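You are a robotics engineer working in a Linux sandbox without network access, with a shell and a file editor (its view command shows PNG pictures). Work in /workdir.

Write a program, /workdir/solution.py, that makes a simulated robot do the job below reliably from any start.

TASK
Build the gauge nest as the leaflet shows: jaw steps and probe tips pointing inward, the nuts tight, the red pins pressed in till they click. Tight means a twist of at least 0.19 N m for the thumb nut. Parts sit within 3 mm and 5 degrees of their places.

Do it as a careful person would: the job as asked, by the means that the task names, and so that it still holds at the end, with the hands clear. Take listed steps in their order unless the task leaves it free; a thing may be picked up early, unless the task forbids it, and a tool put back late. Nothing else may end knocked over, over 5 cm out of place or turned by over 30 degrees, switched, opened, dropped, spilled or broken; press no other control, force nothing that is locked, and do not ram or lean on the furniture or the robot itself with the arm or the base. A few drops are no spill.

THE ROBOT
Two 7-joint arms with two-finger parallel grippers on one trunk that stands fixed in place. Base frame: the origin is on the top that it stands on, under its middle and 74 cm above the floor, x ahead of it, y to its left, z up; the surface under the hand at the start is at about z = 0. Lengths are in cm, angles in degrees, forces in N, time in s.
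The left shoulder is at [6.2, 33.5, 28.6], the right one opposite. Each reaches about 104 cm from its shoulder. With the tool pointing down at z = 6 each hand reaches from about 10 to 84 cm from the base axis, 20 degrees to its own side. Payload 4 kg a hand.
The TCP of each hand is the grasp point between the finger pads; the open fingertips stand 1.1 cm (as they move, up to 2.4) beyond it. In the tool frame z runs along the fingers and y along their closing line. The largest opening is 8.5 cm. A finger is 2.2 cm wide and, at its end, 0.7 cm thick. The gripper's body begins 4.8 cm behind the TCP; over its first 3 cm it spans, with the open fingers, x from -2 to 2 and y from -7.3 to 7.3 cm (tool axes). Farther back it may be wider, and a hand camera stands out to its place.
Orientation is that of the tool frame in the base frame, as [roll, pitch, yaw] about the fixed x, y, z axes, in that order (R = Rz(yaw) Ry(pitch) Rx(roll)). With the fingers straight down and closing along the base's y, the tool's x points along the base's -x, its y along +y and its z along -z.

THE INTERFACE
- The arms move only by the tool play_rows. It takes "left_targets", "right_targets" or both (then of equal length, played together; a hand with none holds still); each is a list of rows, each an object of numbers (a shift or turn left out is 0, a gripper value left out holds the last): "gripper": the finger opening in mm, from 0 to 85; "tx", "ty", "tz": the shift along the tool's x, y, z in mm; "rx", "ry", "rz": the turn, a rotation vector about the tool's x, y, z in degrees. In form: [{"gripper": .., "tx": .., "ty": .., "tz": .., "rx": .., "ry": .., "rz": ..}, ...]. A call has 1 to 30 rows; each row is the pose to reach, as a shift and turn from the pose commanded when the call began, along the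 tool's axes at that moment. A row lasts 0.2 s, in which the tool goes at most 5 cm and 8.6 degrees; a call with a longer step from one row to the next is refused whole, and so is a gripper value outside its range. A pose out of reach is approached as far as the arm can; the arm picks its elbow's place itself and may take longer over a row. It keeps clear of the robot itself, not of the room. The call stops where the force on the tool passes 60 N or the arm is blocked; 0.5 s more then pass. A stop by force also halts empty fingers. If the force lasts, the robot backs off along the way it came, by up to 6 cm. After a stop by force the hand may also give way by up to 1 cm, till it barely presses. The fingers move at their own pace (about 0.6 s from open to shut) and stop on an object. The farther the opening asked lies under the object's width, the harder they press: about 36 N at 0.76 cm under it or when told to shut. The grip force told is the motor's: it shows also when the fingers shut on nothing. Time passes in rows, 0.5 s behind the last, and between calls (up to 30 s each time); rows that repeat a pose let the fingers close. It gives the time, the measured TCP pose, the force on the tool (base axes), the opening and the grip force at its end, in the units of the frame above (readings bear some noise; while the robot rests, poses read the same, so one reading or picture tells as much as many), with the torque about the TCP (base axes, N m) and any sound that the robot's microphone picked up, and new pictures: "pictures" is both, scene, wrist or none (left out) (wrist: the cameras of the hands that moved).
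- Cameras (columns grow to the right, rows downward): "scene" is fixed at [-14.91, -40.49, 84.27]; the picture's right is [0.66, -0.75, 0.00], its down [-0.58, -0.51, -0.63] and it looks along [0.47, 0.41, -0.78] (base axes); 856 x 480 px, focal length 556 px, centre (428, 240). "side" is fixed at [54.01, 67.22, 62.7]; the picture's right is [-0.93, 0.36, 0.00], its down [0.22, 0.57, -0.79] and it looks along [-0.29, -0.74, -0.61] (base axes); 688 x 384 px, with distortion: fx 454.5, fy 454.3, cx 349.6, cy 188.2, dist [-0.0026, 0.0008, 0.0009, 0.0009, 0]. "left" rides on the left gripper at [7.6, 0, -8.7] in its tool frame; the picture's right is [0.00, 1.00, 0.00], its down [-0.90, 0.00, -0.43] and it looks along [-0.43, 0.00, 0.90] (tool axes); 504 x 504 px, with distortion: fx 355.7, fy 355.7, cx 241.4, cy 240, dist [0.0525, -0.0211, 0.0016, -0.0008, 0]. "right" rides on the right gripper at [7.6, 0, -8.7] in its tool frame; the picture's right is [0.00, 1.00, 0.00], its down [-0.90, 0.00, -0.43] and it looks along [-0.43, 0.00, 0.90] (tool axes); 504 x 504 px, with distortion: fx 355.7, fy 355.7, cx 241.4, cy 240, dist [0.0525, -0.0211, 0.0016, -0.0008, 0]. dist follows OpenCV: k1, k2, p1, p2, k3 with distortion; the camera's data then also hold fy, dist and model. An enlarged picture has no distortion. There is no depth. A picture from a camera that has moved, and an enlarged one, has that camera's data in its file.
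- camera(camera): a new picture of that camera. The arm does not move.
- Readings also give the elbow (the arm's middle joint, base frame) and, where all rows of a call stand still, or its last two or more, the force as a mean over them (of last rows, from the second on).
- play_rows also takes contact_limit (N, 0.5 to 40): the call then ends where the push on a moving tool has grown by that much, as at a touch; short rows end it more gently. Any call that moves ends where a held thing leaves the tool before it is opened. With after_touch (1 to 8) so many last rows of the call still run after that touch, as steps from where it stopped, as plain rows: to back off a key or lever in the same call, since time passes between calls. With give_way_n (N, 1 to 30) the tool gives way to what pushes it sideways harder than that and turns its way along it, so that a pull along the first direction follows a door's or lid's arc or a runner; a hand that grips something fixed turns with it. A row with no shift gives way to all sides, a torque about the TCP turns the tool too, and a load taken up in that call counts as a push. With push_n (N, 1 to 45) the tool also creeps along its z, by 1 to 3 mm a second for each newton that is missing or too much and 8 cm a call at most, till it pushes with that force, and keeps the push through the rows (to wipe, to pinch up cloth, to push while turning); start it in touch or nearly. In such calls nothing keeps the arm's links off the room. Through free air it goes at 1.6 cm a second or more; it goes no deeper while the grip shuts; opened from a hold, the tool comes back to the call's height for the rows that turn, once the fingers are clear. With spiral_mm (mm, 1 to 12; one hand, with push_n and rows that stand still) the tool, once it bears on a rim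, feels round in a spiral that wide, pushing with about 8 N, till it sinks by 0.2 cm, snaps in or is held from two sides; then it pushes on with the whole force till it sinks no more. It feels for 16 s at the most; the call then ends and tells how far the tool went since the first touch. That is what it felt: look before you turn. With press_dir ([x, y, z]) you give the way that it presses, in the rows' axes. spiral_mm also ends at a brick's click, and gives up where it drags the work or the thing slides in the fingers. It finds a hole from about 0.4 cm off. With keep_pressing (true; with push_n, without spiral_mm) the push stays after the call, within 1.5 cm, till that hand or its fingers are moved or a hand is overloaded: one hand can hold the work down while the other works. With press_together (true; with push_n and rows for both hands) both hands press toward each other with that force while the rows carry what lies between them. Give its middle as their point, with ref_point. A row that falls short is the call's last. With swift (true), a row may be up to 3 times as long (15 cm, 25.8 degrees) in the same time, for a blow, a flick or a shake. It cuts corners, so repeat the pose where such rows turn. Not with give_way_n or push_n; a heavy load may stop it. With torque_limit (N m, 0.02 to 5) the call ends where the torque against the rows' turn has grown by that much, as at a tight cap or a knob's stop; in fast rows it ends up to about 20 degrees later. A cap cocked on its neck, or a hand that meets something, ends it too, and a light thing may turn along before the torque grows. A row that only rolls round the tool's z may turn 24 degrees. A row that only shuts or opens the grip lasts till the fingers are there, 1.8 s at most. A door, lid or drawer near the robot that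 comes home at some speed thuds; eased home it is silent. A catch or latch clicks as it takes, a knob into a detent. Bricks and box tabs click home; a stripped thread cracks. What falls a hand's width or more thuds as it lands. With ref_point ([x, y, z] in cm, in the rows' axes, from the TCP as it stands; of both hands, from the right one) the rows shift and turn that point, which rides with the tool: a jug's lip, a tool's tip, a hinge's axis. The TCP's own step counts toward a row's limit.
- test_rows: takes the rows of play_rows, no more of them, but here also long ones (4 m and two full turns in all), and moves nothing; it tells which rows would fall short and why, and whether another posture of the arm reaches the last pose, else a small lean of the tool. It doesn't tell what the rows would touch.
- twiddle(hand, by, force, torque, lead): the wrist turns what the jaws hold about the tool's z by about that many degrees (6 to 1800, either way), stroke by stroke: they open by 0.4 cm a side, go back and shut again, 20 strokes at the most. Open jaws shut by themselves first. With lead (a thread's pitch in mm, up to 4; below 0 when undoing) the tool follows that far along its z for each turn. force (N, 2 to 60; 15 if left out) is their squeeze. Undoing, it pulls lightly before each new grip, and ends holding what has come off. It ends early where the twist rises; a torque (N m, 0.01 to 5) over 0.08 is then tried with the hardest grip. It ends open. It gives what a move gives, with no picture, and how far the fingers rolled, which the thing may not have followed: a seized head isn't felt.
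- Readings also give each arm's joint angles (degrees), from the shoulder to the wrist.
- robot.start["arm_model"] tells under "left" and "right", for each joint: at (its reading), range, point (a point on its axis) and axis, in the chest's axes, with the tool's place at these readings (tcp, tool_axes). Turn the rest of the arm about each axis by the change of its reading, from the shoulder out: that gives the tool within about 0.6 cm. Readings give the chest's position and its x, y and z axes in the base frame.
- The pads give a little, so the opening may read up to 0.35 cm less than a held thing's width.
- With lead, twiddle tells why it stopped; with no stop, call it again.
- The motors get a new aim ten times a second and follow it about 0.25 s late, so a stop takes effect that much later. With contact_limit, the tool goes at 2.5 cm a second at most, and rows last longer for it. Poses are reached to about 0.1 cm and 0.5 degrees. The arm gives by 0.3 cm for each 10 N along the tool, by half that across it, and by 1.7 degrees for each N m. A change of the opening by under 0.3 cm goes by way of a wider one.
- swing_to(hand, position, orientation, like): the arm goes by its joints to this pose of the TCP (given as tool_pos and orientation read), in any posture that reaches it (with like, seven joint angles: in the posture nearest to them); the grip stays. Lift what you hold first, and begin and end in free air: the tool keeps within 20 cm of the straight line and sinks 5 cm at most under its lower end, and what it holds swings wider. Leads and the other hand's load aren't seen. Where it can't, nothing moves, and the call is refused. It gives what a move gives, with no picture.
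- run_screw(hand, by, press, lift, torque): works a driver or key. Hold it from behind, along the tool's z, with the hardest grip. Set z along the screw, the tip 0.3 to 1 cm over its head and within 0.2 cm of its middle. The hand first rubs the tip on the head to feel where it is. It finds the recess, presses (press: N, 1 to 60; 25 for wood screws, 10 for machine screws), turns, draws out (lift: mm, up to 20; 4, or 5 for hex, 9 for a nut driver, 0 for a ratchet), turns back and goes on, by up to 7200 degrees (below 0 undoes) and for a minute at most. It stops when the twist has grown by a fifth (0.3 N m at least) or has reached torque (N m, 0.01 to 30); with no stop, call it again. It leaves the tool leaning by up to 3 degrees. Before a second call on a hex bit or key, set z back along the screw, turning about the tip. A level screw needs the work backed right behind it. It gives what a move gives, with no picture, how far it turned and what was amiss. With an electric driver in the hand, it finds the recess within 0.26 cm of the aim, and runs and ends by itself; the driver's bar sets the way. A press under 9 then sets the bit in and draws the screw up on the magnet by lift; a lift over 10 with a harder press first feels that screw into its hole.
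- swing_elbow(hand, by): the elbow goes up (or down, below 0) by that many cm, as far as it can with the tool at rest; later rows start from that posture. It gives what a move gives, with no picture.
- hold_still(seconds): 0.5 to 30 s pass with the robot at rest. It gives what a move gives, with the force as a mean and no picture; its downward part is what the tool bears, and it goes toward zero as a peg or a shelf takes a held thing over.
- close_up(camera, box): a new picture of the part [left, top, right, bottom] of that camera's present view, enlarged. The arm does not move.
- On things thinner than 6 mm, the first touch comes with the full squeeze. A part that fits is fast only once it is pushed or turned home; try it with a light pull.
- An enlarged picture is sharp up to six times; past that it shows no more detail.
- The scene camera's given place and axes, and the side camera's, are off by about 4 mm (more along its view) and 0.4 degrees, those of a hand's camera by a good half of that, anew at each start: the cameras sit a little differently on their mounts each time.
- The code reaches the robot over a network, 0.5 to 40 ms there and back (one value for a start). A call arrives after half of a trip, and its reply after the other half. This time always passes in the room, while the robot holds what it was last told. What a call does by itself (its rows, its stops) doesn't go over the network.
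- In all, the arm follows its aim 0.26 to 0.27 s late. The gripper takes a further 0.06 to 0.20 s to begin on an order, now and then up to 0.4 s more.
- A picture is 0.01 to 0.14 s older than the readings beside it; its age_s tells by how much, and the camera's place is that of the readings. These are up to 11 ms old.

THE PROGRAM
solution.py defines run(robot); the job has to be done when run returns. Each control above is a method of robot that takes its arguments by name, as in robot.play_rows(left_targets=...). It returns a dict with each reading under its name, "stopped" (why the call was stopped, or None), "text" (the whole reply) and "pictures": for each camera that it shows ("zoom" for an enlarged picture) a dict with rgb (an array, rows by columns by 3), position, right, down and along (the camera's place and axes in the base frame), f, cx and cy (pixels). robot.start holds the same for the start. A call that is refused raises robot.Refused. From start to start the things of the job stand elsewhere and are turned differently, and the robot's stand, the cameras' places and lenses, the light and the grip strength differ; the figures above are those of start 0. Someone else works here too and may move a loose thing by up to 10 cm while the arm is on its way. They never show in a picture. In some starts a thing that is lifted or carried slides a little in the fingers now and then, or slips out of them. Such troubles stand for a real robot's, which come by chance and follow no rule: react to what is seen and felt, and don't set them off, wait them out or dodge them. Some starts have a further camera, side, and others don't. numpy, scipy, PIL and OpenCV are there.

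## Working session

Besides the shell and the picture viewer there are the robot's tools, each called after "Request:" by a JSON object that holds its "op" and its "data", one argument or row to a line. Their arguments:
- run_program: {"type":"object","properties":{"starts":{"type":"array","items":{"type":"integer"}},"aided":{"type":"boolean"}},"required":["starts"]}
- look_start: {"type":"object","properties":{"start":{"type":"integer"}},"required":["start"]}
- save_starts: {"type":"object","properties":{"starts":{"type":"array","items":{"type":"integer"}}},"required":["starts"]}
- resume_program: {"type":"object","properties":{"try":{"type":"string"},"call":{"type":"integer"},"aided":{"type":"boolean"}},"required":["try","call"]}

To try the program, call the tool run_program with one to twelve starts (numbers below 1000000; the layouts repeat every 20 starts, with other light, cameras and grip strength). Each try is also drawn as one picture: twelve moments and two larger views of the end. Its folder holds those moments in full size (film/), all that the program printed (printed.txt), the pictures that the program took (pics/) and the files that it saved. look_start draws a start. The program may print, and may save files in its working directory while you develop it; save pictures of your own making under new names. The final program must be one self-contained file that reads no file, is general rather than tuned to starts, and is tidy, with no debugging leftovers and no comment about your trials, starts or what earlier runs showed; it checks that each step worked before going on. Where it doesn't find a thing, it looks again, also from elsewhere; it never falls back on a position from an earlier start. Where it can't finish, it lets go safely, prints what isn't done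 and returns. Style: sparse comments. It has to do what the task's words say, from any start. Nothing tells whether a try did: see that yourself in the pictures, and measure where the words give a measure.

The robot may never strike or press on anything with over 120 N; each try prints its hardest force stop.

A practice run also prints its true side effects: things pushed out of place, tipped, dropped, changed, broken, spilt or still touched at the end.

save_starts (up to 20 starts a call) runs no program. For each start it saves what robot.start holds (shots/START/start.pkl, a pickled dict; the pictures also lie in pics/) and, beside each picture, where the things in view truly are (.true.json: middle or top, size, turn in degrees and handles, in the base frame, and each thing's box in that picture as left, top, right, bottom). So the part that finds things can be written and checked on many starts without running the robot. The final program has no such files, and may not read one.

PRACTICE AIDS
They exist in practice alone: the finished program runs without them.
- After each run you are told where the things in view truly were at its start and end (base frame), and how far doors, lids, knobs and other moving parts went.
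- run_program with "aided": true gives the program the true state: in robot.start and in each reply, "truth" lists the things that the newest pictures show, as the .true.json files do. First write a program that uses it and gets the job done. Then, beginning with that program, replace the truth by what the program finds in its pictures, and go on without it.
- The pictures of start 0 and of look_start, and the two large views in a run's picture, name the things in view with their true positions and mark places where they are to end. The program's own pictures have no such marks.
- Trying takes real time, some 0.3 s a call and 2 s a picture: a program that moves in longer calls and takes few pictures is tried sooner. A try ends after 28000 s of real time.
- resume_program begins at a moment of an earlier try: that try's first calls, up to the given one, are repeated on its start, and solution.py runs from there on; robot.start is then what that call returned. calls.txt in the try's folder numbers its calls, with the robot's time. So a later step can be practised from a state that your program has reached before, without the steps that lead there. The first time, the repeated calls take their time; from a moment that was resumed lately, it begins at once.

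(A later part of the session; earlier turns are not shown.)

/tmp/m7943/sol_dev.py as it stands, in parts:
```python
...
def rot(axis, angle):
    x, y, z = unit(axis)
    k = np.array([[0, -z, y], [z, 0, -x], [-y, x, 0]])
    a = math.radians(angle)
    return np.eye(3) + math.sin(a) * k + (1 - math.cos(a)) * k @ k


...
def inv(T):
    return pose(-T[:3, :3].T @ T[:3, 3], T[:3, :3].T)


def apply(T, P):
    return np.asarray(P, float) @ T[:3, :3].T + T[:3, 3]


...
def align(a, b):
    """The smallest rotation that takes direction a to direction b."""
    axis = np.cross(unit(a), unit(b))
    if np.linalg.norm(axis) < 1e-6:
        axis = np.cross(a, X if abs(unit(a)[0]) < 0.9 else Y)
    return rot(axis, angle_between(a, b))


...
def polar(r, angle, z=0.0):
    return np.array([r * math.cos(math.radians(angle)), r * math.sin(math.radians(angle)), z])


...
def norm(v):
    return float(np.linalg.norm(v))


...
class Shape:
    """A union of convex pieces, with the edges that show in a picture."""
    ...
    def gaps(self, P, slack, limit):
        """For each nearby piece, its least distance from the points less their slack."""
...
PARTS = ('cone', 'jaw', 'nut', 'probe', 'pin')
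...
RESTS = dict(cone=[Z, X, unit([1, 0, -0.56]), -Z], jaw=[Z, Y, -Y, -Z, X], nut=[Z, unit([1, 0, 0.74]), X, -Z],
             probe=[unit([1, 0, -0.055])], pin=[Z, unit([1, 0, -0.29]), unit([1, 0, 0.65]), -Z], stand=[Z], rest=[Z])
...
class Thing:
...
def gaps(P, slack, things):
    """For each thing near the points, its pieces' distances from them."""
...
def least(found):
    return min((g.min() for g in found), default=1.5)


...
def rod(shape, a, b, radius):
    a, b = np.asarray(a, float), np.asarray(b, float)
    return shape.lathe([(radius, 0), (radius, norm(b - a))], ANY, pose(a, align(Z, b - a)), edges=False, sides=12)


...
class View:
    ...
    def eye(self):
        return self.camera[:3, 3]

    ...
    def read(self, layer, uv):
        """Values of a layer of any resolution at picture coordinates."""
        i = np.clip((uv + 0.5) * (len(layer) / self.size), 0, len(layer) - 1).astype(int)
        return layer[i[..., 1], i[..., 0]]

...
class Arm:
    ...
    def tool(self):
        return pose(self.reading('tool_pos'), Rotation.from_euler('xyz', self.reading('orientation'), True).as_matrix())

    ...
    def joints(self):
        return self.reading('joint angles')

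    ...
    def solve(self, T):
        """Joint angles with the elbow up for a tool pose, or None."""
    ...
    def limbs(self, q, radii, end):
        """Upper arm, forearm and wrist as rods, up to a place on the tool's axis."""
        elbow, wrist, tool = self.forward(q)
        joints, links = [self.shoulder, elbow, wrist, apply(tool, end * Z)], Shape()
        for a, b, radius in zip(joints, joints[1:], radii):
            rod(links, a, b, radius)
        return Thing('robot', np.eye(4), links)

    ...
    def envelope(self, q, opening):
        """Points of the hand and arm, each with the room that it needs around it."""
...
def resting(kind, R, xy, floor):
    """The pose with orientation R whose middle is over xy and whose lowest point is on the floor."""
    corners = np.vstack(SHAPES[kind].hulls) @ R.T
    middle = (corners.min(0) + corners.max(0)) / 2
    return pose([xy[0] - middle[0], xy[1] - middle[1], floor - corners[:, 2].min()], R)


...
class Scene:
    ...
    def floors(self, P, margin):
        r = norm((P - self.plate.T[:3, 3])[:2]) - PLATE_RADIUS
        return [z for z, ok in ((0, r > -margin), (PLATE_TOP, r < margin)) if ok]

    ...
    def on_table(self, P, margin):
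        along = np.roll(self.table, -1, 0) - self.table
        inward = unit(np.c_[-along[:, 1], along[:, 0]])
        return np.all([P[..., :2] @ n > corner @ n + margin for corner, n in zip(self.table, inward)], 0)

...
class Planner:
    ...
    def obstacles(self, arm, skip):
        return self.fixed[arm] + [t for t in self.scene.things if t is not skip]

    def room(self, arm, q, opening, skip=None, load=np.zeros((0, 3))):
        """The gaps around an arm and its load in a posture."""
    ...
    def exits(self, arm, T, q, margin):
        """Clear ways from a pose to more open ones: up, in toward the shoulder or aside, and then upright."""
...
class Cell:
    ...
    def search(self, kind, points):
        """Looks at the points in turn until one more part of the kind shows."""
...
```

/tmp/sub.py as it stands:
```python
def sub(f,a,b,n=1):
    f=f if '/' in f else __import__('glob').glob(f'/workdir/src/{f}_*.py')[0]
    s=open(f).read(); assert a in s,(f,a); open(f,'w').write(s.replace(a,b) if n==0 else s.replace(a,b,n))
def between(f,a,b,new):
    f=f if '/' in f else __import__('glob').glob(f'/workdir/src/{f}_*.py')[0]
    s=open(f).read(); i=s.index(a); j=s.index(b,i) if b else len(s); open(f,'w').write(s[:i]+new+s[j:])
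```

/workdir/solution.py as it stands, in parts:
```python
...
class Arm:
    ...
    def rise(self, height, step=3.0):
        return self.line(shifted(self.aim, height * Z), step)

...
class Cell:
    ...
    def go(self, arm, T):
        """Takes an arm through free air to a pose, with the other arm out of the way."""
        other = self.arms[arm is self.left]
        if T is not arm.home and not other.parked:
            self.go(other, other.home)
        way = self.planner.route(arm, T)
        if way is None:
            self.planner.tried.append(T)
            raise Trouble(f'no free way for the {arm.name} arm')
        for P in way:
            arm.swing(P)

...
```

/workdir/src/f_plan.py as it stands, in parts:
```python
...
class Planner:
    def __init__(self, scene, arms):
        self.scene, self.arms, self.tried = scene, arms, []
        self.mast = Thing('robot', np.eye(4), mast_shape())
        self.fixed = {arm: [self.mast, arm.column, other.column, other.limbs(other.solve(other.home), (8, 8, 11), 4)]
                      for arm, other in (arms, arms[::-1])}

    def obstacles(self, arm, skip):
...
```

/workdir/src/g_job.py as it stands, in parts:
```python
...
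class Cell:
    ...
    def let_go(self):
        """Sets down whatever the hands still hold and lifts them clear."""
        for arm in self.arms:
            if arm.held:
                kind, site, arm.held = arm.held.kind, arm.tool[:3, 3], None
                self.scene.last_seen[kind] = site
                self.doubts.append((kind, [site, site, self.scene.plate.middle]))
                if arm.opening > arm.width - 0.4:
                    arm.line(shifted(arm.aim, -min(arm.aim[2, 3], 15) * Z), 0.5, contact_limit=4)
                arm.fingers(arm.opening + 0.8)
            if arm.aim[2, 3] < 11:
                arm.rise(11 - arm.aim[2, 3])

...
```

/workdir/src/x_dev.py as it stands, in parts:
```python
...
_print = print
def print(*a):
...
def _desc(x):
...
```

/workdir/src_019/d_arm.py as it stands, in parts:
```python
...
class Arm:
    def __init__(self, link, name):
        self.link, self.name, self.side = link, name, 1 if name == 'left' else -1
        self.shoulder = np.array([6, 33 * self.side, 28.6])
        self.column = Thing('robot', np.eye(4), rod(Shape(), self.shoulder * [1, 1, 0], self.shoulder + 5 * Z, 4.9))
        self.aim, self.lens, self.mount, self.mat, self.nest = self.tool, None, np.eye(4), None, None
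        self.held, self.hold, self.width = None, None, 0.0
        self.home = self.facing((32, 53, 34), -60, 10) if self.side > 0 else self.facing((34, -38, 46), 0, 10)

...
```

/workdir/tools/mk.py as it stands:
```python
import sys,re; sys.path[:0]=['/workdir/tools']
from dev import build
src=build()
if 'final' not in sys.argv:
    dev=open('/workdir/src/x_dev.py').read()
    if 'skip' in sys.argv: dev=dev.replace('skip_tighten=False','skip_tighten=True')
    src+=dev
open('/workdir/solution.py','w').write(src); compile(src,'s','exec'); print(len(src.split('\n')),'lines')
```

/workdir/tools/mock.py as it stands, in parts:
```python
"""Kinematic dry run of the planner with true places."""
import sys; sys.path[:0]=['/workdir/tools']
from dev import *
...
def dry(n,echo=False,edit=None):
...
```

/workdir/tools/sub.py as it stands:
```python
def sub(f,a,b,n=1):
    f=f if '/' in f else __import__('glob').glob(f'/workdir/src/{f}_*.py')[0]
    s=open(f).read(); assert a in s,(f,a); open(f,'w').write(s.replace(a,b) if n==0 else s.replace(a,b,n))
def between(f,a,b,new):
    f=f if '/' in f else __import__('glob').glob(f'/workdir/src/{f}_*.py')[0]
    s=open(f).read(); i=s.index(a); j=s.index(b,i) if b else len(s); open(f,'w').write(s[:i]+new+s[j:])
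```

Request:
{"op": "resume_program", "data": {
  "try": "021_start201",
  "call": 303
}}

```text
start 201: the program ran to its end; ended at 967 s after 12 calls; force stops 0; side effects: none; picture: runs/022_start201/film.png
truly, at the start (base frame, cm): centring cone middle [18.1, -34.1, 2.6], turned -176.0 degrees; stepped jaw middle [43.9, -35.9, 0.9], turned 142.0 degrees; gauge probe middle [31.9, 37.3, 0.8], turned 124.0 degrees; stepped jaw middle [15.6, -9.5, 0.9], turned -136.0 degrees; gauge probe middle [25.5, 27.5, 0.8], turned -31.0 degrees; stepped jaw middle [35.3, -31.8, 0.9], turned 175.0 degrees; gauge probe middle [21.9, 16.6, 0.8], turned -119.0 degrees; thumb nut middle [41.6, -16.6, 0.9], turned 5.0 degrees; locking pin middle [29.7, 10.7, 2.7], turned -84.0 degrees; thumb nut middle [16.9, -20.4, 0.9], turned -118.0 degrees; locking pin middle [50.6, 4.3, 1.1], turned -46.0 degrees; thumb nut middle [24.0, -12.5, 0.9], turned 155.0 degrees; locking pin middle [48.0, 8.5, 1.5], turned -103.0 degrees; leaflet middle [62.6, 11.8, 13.3], turned -91.0 degrees; pin stand middle [43.9, -7.3, 1.3], turned -125.0 degrees; probe rest middle [41.0, 33.0, 1.3], turned -87.0 degrees
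truly, at the end (base frame, cm): centring cone middle [33.0, 8.0, 3.8], turned -175.0 degrees; stepped jaw middle [35.7, 12.8, 2.1], turned 60.0 degrees; gauge probe middle [31.9, 37.3, 0.8], turned 124.0 degrees; stepped jaw middle [35.7, 3.3, 2.1], turned -60.0 degrees; gauge probe middle [25.5, 27.5, 0.8], turned -31.0 degrees; stepped jaw middle [27.6, 8.0, 2.1], turned -180.0 degrees; gauge probe middle [21.9, 16.6, 0.8], turned -119.0 degrees; thumb nut middle [36.2, 13.6, 3.8], turned 41.0 degrees; locking pin middle [46.1, 21.0, 1.5], turned -58.0 degrees; thumb nut middle [9.9, -34.8, 1.2], turned -24.0 degrees; locking pin middle [50.6, 4.3, 1.1], turned -46.0 degrees; thumb nut middle [36.2, 2.5, 3.8], turned 100.0 degrees; locking pin middle [48.0, -23.0, 1.5], turned -104.0 degrees; probe rest middle [41.0, 33.0, 1.3], turned -87.0 degrees
47 1 camera up None None
56 1 camera up None None
47 -1 camera down [-2.47751406e+01  5.09968672e+01  0.00000000e+00  1.36358251e+02
 -3.00448292e-11  3.96448821e+01  5.26642818e-12] [-2.47751406e+01  3.90915563e+01  0.00000000e+00  1.27522393e+02
 -2.20460107e-11  6.03860506e+01 -6.97330380e-12]
TEST right hand would fall short: row 7, 8, 9, 10 (row 7: the arm would meet the robot's body; short by 0.9 cm and 0.0 degrees; no clear posture reaches the last pose from here)
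left over [-0.35 -0.   -3.11] right hand out of reach, approached as far as the arm can: row 2 (row 2: the arm would meet the robot's body; short by 0.4 cm and 0.0 degrees)
38 1 camera up None None
```

```bash
cd /workdir; python - <<'E'
import glob,re,numpy as np
runs=[d for d in sorted(glob.glob('runs/*')) if d[5:8] in('013','015','017','021')]
N=0
for d in runs:
    try: L=open(d+'/log.txt').read().split('\n')
    except: continue
    N+=1
    for i,l in enumerate(L):
        m=re.search(r'TROUBLE the (\w+) slipped',l)
        if m:
            c=re.search(r'\. (\w+) \w+ .*?(\[[-\d.,]+\]) F',L[i-1]); p=np.array(eval(c[2]))
            f=next((re.search(r'<- add '+m[1]+r'(\[.*?\])(\S*) True',x) for x in L[i:i+400] if re.search(r'<- add '+m[1]+r'(\[.*?\])(\S*) True',x)),None)
            print(d[5:],m[1],c[1],p.round(0).tolist(),'->',f and (round(float(np.linalg.norm((np.array(eval(f[1]))-p)[:2])),1),f[2][:2]))
print(N)
E
```

```text
013_start2 probe swing_to [45.0, -40.0, 6.0] -> (2.8, 'h1')
013_start2 jaw play_rows [25.0, -37.0, 5.0] -> (1.8, 'h1')
013_start2 jaw play_rows [25.0, -37.0, 5.0] -> (1.2, 'h1')
013_start2 probe play_rows [43.0, 28.0, 5.0] -> (0.8, 'h-')
013_start2 probe swing_to [37.0, 7.0, 11.0] -> (17.8, 'h1')
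013_start7 nut play_rows [40.0, 5.0, 5.0] -> (0.0, 's0')
013_start7 probe play_rows [26.0, 35.0, 4.0] -> (0.3, 'h-')
013_start9 jaw swing_to [31.0, -7.0, 11.0] -> (24.7, 'a1')
013_start9 nut swing_to [27.0, -2.0, 9.0] -> (4.6, 'a1')
015_start23 jaw swing_to [29.0, -14.0, 10.0] -> (6.6, 'h2')
015_start23 pin swing_to [27.0, 17.0, 10.0] -> (3.5, 'a1')
015_start24 jaw swing_to [34.0, 22.0, 12.0] -> (9.6, 'h-')
015_start24 jaw swing_to [46.0, 2.0, 9.0] -> (9.1, 'h6')
015_start24 probe swing_to [50.0, -16.0, 10.0] -> (6.9, 'h1')
015_start26 jaw play_rows [33.0, -13.0, 10.0] -> (0.2, 'h1')
015_start26 probe play_rows [45.0, 14.0, 11.0] -> (5.0, 'h5')
015_start26 probe swing_to [46.0, -7.0, 10.0] -> (9.7, 'h-')
015_start28 probe play_rows [35.0, -1.0, 11.0] -> (2.9, 'h1')
015_start32 jaw swing_to [20.0, -10.0, 10.0] -> (6.0, 'h-')
015_start32 probe play_rows [42.0, -34.0, 10.0] -> (1.5, 'h8')
017_start45 jaw swing_to [26.0, 12.0, 9.0] -> (16.3, 'h-')
017_start45 jaw swing_to [34.0, 10.0, 21.0] -> (4.4, 'h-')
017_start45 probe play_rows [24.0, 37.0, 4.0] -> (0.8, 'h-')
017_start47 cone play_rows [27.0, -12.0, 13.0] -> (2.0, 's0')
017_start47 jaw play_rows [51.0, -12.0, 9.0] -> (1.2, 'h1')
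017_start51 cone swing_to [25.0, -6.0, 13.0] -> (1.3, 's0')
017_start51 probe play_rows [37.0, 24.0, 10.0] -> (1.8, 'h1')
017_start57 probe play_rows [26.0, 22.0, 11.0] -> (6.0, 'h-')
017_start57 jaw swing_to [37.0, -1.0, 12.0] -> (18.9, 'h1')
017_start57 probe swing_to [37.0, 12.0, 11.0] -> (20.1, 'h-')
021_start201 nut swing_to [19.0, -19.0, 10.0] -> None
021_start220 cone swing_to [38.0, 1.0, 14.0] -> (20.7, 's0')
021_start220 nut play_rows [13.0, 22.0, 10.0] -> (0.5, 's0')
021_start255 pin swing_to [26.0, 22.0, 13.0] -> (29.7, 'a1')
36
```

```bash
cd /workdir; for r in 021_start220 021_start255 017_start57; do echo == $r; awk '/slipped out/ && /TROUBLE/ {print p3; print p2; print p1; n=1} n&&/<- add .* True/{print; n=0} {p3=p2;p2=p1;p1=$0}' runs/$r/log.txt | cut -c1-130; done; grep -B2 -A3 "TROUBLE no free" runs/021_start220/log.txt | cut -c1-150
```

```text
== 021_start220
 208.8 #83   deliver right [cone0]
 208.8 #83     go right P[27.97,13.0,10.61]y-77t0
 211.9 #84       . swing_to right   [37.66,1.18,13.53] F [0.8,-1.8,-0.1] w 0.0 stopped (right hand): the held thing left the tool;
 271.2 #114     <- add cone[43.0,-18.79,2.48]s0.81 True  cpu0.0
 437.3 #215     . play_rows right 1  [13.42,22.35,3.27] F [0.6,-0.2,0.2] w 2.41 
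 438.5 #216     . play_rows right 3 {'contact_limit': 14} [13.3,22.42,4.65] F [-0.3,-0.4,-0.1] w 2.41 
 439.4 #217     . play_rows right 2  [13.13,22.26,10.19] F [-0.1,-0.4,-0.3] w 0.0 
 443.4 #222   <- add nut[12.72,22.5,0.86]s0.88 True  cpu0.0
== 021_start255
1263.9 #393   deliver right [pin1]
1263.9 #393     go right P[25.95,22.02,9.72]y83t12
1267.9 #394       . swing_to right   [26.26,21.65,12.67] F [-0.2,0.6,0.4] w 0.0 stopped (right hand): the held thing left the tool
1288.1 #410     <- add pin[39.63,-4.88,1.11]a1h95e-16s0.75 True  cpu0.0
== 017_start57
 166.2 #60     . play_rows right 1  [26.03,22.11,3.95] F [0.4,-0.4,0.4] w 1.13 
 167.4 #61     . play_rows right 3 {'contact_limit': 14} [26.0,22.21,5.55] F [-0.1,-0.4,-0.1] w 1.13 
 168.3 #62     . play_rows right 2  [25.92,22.07,11.09] F [-0.8,0.5,0.0] w 0.0 
 171.9 #66   <- add probe[31.85,21.02,1.98]h-12e-3s0.71 True  cpu0.0
 349.2 #145   deliver left [jaw0 jaw1]
 349.2 #145     go left P[28.0,18.01,8.93]y-90t35
 354.0 #146       . swing_to left   [37.06,-1.27,12.3] F [0.4,0.6,-0.6] w 0.0 stopped (left hand): the held thing left the tool; t
 427.8 #177     <- add jaw[27.14,-17.34,0.9]h164e0s0.62 True  cpu0.0
1354.0 #392   deliver right [probe1]
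1354.0 #392     go right P[28.94,25.0,7.84]y30t15
1357.9 #393       . swing_to right   [36.73,12.43,10.62] F [-3.2,3.0,0.3] w 0.0 stopped (right hand): the held thing left the tool
1414.5 #416     <- add probe[28.05,-5.67,0.78]h-83e-3s0.70 True  cpu0.0
1256.1 #411 move pin[22.64,-1.96,1.1]a1h-92e-16s0.69 [pin1 pin2] G(left P[22.58,-3.49,2.61]y178t45 w2.2 o3.7)
1256.1 #411   go left P[22.41,-7.73,12.85]y178t45
1256.1 #411     !! TROUBLE no free way for the left arm
1256.1 #411 PRINT Trying again: no free way for the left arm
1256.1 #411 <- grasp pin[38.29,-2.39,1.5]s0.76 G(left P[38.29,-2.39,4.32]y143t0 w1.49 o3.0)  cpu0.3
1256.1 #411 move pin[38.29,-2.39,1.5]s0.76 [pin1 pin2] G(left P[38.29,-2.39,4.32]y143t0 w1.49 o3.0)
```

```bash
cd /workdir; export OMP_NUM_THREADS=1 OPENBLAS_NUM_THREADS=1; grep -l "would meet" runs/0{13,15,17,21}*/log.txt; grep -h "REFUSED" runs/0{13,15,17,21}*/log.txt | wc -l
python - <<'E'
import sys; sys.path[:0]=['tools']
from sub import *
sub('d','''        self.column = Thing('robot', np.eye(4), rod(Shape(), self.shoulder * [1, 1, 0], self.shoulder + 5 * Z, 4.9))
''','''        self.column, self.keep_out = (
            Thing('robot', np.eye(4), rod(Shape(), self.shoulder * [1, 1, 0], self.shoulder + 5 * Z, radius))
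            for radius in (4.9, 5.8))
''')
sub('f','''        self.fixed = {arm: [self.mast, arm.column, other.column, other.limbs(other.solve(other.home), (8, 8, 11), 4)]
                      for arm, other in (arms, arms[::-1])}
''','''        trunk = [self.mast] + [arm.keep_out for arm in arms]
        self.fixed = {arm: trunk + [other.limbs(other.solve(other.home), (8, 8, 11), 4)]
                      for arm, other in (arms, arms[::-1])}
''')
sub('g','''                kind, site, arm.held = arm.held.kind, arm.tool[:3, 3], None
                self.scene.last_seen[kind] = site
                self.doubts.append((kind, [site, site, self.scene.plate.middle]))
''','''                part, site, arm.held = arm.held, arm.tool[:3, 3], None
                self.scene.last_seen[part.kind] = midway = (site + part.middle) / 2
                self.doubts.append((part.kind, [site, midway, part.middle, self.scene.plate.middle]))
''')
E
cat > tools/stress.py <<'E'
import sys; sys.path[:0]=['/workdir/tools']
from mock import *
def edit(seed):
    rng=np.random.default_rng(seed)
    def f(sc):
        sc.table=np.array([[-38,-64],[38,-64],[38,64],[-38,64]],float)+sc.plate.T[:2,3]
        posts=np.array([[0,0],[6,33],[6,-33]])
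        for t in [t for t in sc.things if t.kind in PARTS]:
            for _ in range(200):
                xy=t.middle+polar(rng.uniform(3,12),rng.uniform(0,360)); fl=sc.floors(xy,t.size)
                if len(fl)>1: continue
                ups=RESTS[t.kind]; up=ups[0] if rng.random()<.8 else ups[rng.integers(len(ups))]
                T=resting(t.kind,rot(Z,rng.uniform(0,360))@align(up,Z),xy,fl[0]); P=apply(T,t.shape.skin)
                if least(gaps(P[P[:,2]>fl[0]+.1],0,[o for o in sc.things if o is not t]))>.05 and sc.on_table(xy,6) and np.linalg.norm(P[:,None,:2]-posts,axis=2).min()>6.5 and apply(inv(sc.leaflet.T),P)[:,1].max()<0:
                    t.T=T; break
    return f
for s in map(int,sys.argv[1:]):
    dry(s%20,edit=edit(s)); S._print('   seed',s,dict(collections.Counter(l.split('TROUBLE ')[1][:34] for l in S._log if 'TROUBLE' in l)),flush=True); open(f'/tmp/stress{s}.txt','w').write('\n'.join(S._log))
E
(python tools/stress.py $(seq 1000 2 1023) > /tmp/s0.txt 2>&1 &) ; (python tools/stress.py $(seq 1001 2 1023) > /tmp/s1.txt 2>&1 &); sleep 570; cat /tmp/s0.txt /tmp/s1.txt | cut -c1-200
```

```text
17
0 open 0 free 0 picks 19 troubles 0 sim 549 cpu 95
   seed 1000 {}
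2 open 0 free 0 picks 14 troubles 0 sim 393 cpu 44
   seed 1002 {}
4 open 0 free 4 picks 15 troubles 3 sim 436 cpu 123
   seed 1004 {'no free way for the right arm': 3}
6 open 0 free 0 picks 16 troubles 0 sim 420 cpu 72
   seed 1006 {}
8 open 0 free 0 picks 15 troubles 0 sim 464 cpu 58
   seed 1008 {}
1 open 0 free 0 picks 15 troubles 0 sim 405 cpu 48
   seed 1001 {}
3 open 0 free 0 picks 14 troubles 0 sim 418 cpu 69
   seed 1003 {}
5 open 0 free 0 picks 13 troubles 0 sim 373 cpu 37
   seed 1005 {}
7 open 0 free 0 picks 16 troubles 0 sim 452 cpu 146
   seed 1007 {}
9 open 0 free 0 picks 18 troubles 0 sim 543 cpu 89
   seed 1009 {}
11 open 0 free 0 picks 17 troubles 0 sim 500 cpu 147
   seed 1011 {}
```

```bash
cd /workdir; for f in $(grep -l "REFUSED" runs/0{13,15,17,21}*/log.txt); do echo $f | cut -d/ -f2; awk '/ go /{g=$0} /REFUSED/{sub(/^.*go /,"",g); sub(/^.*REFUSED /,""); print "   " g, substr($0,1,70)}' $f; done; sleep 480; cat /tmp/s0.txt /tmp/s1.txt | grep -A1 -v "troubles 0\|seed" | cut -c1-200; cat /tmp/s0.txt /tmp/s1.txt | grep -c seed
```

```text
013_start2
   right P[32.0,-36.0,30.0]y-37t10 swing_to it found no way there; nothing moved
   left P[44.08,6.4,7.45]y-0t61 swing_to it found no way there; nothing moved
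   left P[44.08,6.4,7.45]y-0t61 swing_to it found no way there; nothing moved
   left P[44.08,6.4,7.45]y-0t61 swing_to it found no way there; nothing moved
   left P[44.08,6.4,7.45]y-0t61 swing_to it found no way there; nothing moved
   left P[44.08,6.4,7.45]y-0t61 swing_to it found no way there; nothing moved
013_start9
   left P[44.35,-15.93,5.37]y-60t55 swing_to it found no way there; nothing moved
   left P[44.35,-15.93,5.37]y-60t55 swing_to it found no way there; nothing moved
   left P[44.11,-14.98,5.37]y-90t55 swing_to it found no way there; nothing moved
   left P[44.35,-15.93,5.37]y-60t55 swing_to it found no way there; nothing moved
   left P[44.11,-14.98,5.37]y-90t55 swing_to it found no way there; nothing moved
   left P[44.35,-15.93,5.37]y-60t55 swing_to it found no way there; nothing moved
   right P[49.16,-38.41,5.52]y150t45 swing_to it found no way there; nothing moved
021_start260
   left P[24.53,-15.25,5.55]y163t61 swing_to it found no way there; nothing moved
   left P[14.96,-13.45,5.55]y148t61 swing_to it found no way there; nothing moved
021_start40
   left P[24.66,-15.12,5.53]y161t61 swing_to it found no way there; nothing moved
   left P[15.13,-13.36,5.53]y146t61 swing_to it found no way there; nothing moved
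4 open 0 free 4 picks 15 troubles 3 sim 436 cpu 123
   seed 1004 {'no free way for the right arm': 3}
--
15 open 0 free 4 picks 14 troubles 3 sim 422 cpu 104
   seed 1015 {'no free way for the left arm': 3}
18
```

```bash
cd /workdir; for s in 1004 1015; do n=$(grep -n "TROUBLE" /tmp/stress$s.txt | head -1 | cut -d: -f1); sed -n "$((n-4)),$((n+75))p" /tmp/stress$s.txt | grep -v "\. \|look \|PRINT" | cut -c1-150 | head -24; echo; done; sleep 300; cat /tmp/s0.txt /tmp/s1.txt | grep -A1 -v "troubles 0\|seed" | cut -c1-200; cat /tmp/s0.txt /tmp/s1.txt | grep -c seed
```

```text
 175.1 #716 <- grasp jaw[44.0,-21.0,0.9]h150e-0s1.00 G(right P[44.42,-21.24,3.41]y-120t0 w1.98 o3.5)  cpu0.8
 175.1 #716 move jaw[44.0,-21.0,0.9]h150e-0s1.00 [jaw1] G(right P[44.42,-21.24,3.41]y-120t0 w1.98 o3.5)
 175.1 #716   go right P[44.42,-21.24,15.41]y-120t0
 175.1 #716     !! TROUBLE no free way for the right arm
 175.1 #716 <- grasp jaw[44.0,-21.0,0.9]h150e-0s1.00 G(right P[44.42,-21.24,3.41]y60t0 w1.98 o3.5)  cpu1.5
 175.1 #716 move jaw[44.0,-21.0,0.9]h150e-0s1.00 [jaw1] G(right P[44.42,-21.24,3.41]y60t0 w1.98 o3.5)
 175.1 #716   go right P[44.42,-21.24,15.41]y60t0
 175.1 #716     !! TROUBLE no free way for the right arm
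 175.1 #716 <- grasp jaw[44.0,-21.0,0.9]h150e-0s1.00 G(right P[44.42,-21.24,3.41]y-120t0 w1.98 o3.5)  cpu4.4
 175.1 #716 move jaw[44.0,-21.0,0.9]h150e-0s1.00 [jaw1] G(right P[44.42,-21.24,3.41]y-120t0 w1.98 o3.5)
 175.1 #716   go right P[44.42,-21.24,15.41]y-120t0
 175.1 #716     !! TROUBLE no free way for the right arm
 175.1 #716 free jaw[44.0,-21.0,0.9]h150e-0s1.00 [jaw1]
 175.1 #716   visit [44.0,-21.0,0.9] 22
 175.1 #716     go right P[43.68,-21.35,12.2]y-42t12
 183.9 #720   <- visit right  cpu0.9
 183.9 #720   <- shove jaw[44.0,-21.0,0.9]h150e-0s1.00 [right P[39.95,-21.0,3.14]y-90t0 [5.4,0.0,0.0] False]  cpu3.3
 183.9 #720   slide jaw[44.0,-21.0,0.9]h150e-0s1.00 right P[39.95,-21.0,3.14]y-90t0 [5.4,0.0,0.0] False
 183.9 #720     go right P[39.95,-21.0,9.14]y-90t0
 193.6 #727     visit [49.1,-21.0,0.9] 24
 193.6 #727       go right P[49.09,-21.0,14.14]y-74t12
 195.9 #729     <- visit right  cpu0.0
 195.9 #729 <- grasp jaw[49.1,-21.0,0.9]h150e-0s1.00 G(right P[49.52,-21.24,3.16]y-120t0 w1.98 o3.5)  cpu0.3
 195.9 #729 move jaw[49.1,-21.0,0.9]h150e-0s1.00 [jaw1] G(right P[49.52,-21.24,3.16]y-120t0 w1.98 o3.5)

 324.9 #2300 move pin[32.15,-31.82,1.0]a2h-180e33s0.00 [pin0 pin1 pin2] G(left P[30.4,-31.53,3.46]y98t17 w1.49 o3.0)
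 324.9 #2300   go left P[28.5,-30.09,14.1]y98t17
 324.9 #2300     go right P[34.0,-38.0,46.0]y-100t10
 328.7 #2301     !! TROUBLE no free way for the left arm
 328.7 #2301 <- grasp pin[22.16,-10.28,1.0]a2h5e33s0.00 G(right P[24.15,-10.12,3.27]y-85t35 w1.49 o3.0)  cpu2.8
 328.7 #2301 move pin[22.16,-10.28,1.0]a2h5e33s0.00 [pin0 pin1 pin2] G(right P[24.15,-10.12,3.27]y-85t35 w1.49 o3.0)
 328.7 #2301   go right P[27.58,-9.84,14.19]y-85t35
 331.4 #2302   <- grasp pin[22.16,-10.28,1.0]a2h5e33s0.00 G(right P[24.15,-10.12,3.27]y-85t35 w1.49 o3.0)  cpu1.2
 331.4 #2302   pick pin[22.16,-10.28,1.0]a2h5e33s0.00 G(right P[24.15,-10.12,3.27]y-85t35 w1.49 o3.0)
 337.3 #2308   <- pick True  cpu0.0
 337.3 #2308   deliver right [pin0 pin1 pin2]
 337.3 #2308     go right P[43.86,13.47,9.74]y-15t22
 341.7 #2310     <- measure_hold right True hold [-0.898,0.0,4.394] z[0.374,0.0,-0.927] x[-0.927,0.0,-0.374] s1.00 cpu0.0
 341.7 #2310     insert right P[43.86,13.47,7.19]y-15t22 pin0 False
 344.2 #2313     <- insert True  cpu0.0
 344.2 #2313     release right P[44.07,14.25,2.78]y-15t180 pin0
 347.0 #2317       confirm right pin[44.07,14.25,4.28]s1.00
 347.0 #2317 <- grasp pin[39.49,-29.14,1.5]s0.00 G(right P[39.49,-29.14,4.32]y-19t0 w1.49 o3.0)  cpu0.4
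 347.0 #2317 move pin[39.49,-29.14,1.5]s0.00 [pin1 pin2] G(right P[39.49,-29.14,4.32]y-19t0 w1.49 o3.0)
 347.0 #2317   go right P[39.49,-29.14,16.32]y-19t0
 350.2 #2319   <- grasp pin[39.49,-29.14,1.5]s0.00 G(right P[39.49,-29.14,4.32]y-19t0 w1.49 o3.0)  cpu0.3
 350.2 #2319   pick pin[39.49,-29.14,1.5]s0.00 G(right P[39.49,-29.14,4.32]y-19t0 w1.49 o3.0)
 356.5 #2325   <- pick True  cpu0.0
 356.5 #2325   deliver right [pin1 pin2]

4 open 0 free 4 picks 15 troubles 3 sim 436 cpu 123
   seed 1004 {'no free way for the right arm': 3}
--
15 open 0 free 4 picks 14 troubles 3 sim 422 cpu 104
   seed 1015 {'no free way for the left arm': 3}
--
1 open 0 free 1 picks 17 troubles 1 sim 468 cpu 47
   seed 1021 {'no free way for the right arm': 1}
24
```

```bash
cd /workdir; export OMP_NUM_THREADS=1 OPENBLAS_NUM_THREADS=1; cat > /tmp/b.py <<'E'
import sys; seeds=sys.argv[1:]; sys.argv=sys.argv[:1]; sys.path[:0]=['/workdir/tools']
from stress import *
route=Planner.route
class Stop(BaseException): pass
def r2(self,arm,T):
    w=route(self,arm,T)
    if w is None:
        q=arm.solve(T); S._print('from',S._desc(arm.aim),arm.joints.round(0),'to',S._desc(T),None if q is None else q.round(0),'open',arm.opening, 'table',self.scene.table.min(0),self.scene.table.max(0))
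        S._print([round(float(least(self.room(arm,x,arm.opening))),1) for x in np.linspace(arm.joints,q,12)])
        S._print(len(list(self.exits(arm,arm.aim,arm.joints,.2))),len(list(self.exits(arm,T,q,.2))))
        for x in np.linspace(arm.joints,q,12):
            P,sl=arm.envelope(x,arm.opening)
            S._print([(t.kind,i,round(float(least(gaps(P,sl,[t]))),1)) for i,t in enumerate(self.obstacles(arm,None)) if least(gaps(P,sl,[t]))<.8],end=' ')
        raise Stop
    return w
Planner.route=r2
for s in map(int,seeds):
    try: dry(s%20,edit=edit(s))
    except Stop: S._print()
E
python /tmp/b.py 1004 1021 & python /tmp/b.py 1015 > /tmp/o.txt; wait; cat /tmp/o.txt
```

```text
from P[43.13,-20.5,11.0]y-120t45 [ 52.  46.   0. 135. -81. -45.  -1.] to P[44.42,-21.24,15.41]y-120t0 [ 17.  23.   0. 108.  -0.  48. -47.] open 2.58 table [ -5. -46.] [71. 82.]
[0.6, 0.3, -0.3, -0.1, 0.7, 2.0, 3.0, 4.6, 6.3, 8.5, 10.5, 12.9]
1 12
[('jaw', 20, 0.6)] [('jaw', 20, 0.6)] [] [('stand', 14, 0.4)] [] [] [] [] [] [] [] [] 
from P[34.0,-38.0,46.0]y-100t10 [-10. -10.   0.  89.   0.  92.  -0.] to P[21.49,36.13,9.93]y-25t15 [ 71.  67.   0.  34. -15.  79.  -3.] open 3.02 table [ -5. -56.] [71. 72.]
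[10.0, 15.0, 15.8, 11.9, 9.3, 8.2, 8.5, 10.4, 14.1, 17.7, 1.6, 1.2]
4 1
[] [] [] [] [] [] [] [] [] [] [] [] 
from P[32.0,53.0,34.0]y-112t10 [-46.  -0.   0. 102. -10.  75.  71.] to P[28.5,-30.09,14.1]y98t17 [75. 48.  0. 68. 13. 52. 88.] open 1.8 table [ -5. -51.] [71. 77.]
[17.3, 18.7, 17.9, 13.8, 9.3, 5.2, 2.4, 1.3, 2.0, 10.0, 2.0, 0.9]
10 1
[] [] [] [] [] [] [] [] [] [] [] [] 
```

```bash
cd /workdir; export OMP_NUM_THREADS=1 OPENBLAS_NUM_THREADS=1; python - <<'E'
import sys; sys.path[:0]=['tools']
from sub import *
sub('g','''        way = self.planner.route(arm, T)
        if way is None:
''','''        way = self.planner.route(arm, T)
        if way is None and arm.aim[2, 3] < 20 and arm.rise(8):
            way = self.planner.route(arm, T)
        if way is None:
''')
E
python tools/stress.py 1004 & python tools/mock.py 9 17; wait
grep -hoi "sound[^|]*\|heard[^|]*" runs/0{15,17,21}*/log.txt | cut -c1-70 | sort | uniq -c | sort -rn | head -8
grep -ho "leant on[^|]*\|hardest press[^|]*" runs/021*/log.txt | sort | uniq -c | head -5
python tools/mk.py final; rm -rf src_023; cp -r src src_023; grep -n "#" solution.py | grep -v -- "-----" | cut -c1-170; grep -n "open(\|pickle\|truth\|print(" solution.py | cut -c1-140; awk 'length>120' solution.py | wc -l
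```

```text
9 open 0 free 0 picks 17 troubles 0 sim 459 cpu 53
4 open 0 free 0 picks 15 troubles 0 sim 425 cpu 91
   seed 1004 {}
17 open 0 free 1 picks 16 troubles 0 sim 477 cpu 59
     89 heard: snap
      1 heard: thud
      1 heard: snap 
1991 lines
341:# Height above its seat at which a part first meets the plate's fittings, and up to which it counts as put on.
344:# The directions in each thing that can point up when it rests, the usual one first.
494:        # The camera's place is taken from the tool's reading, which is the steadier one.
1026:        # The empty rails look somewhat like a jaw.
1213:# Where the pads go, the line on which they close (None: across a round part), and how far the tips pass the point.
1226:# How many regrasps part each resting attitude from the usual one.
1510:# Twists in N m for the first and for later tries, in case the pads skid on the nut.
1514:# Tool position, roll and tilt of the first look round.
1967:            except (Trouble, ValueError, IndexError) as trouble:  # A blank picture leaves a fit nothing to work on.
1968:                print(f'Trying again: {trouble}')
1986:        print(f'Stopped: {reason}')
1990:    print(f'Not done: {undone}' if undone else 'The gauge nest is built.')
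0
```

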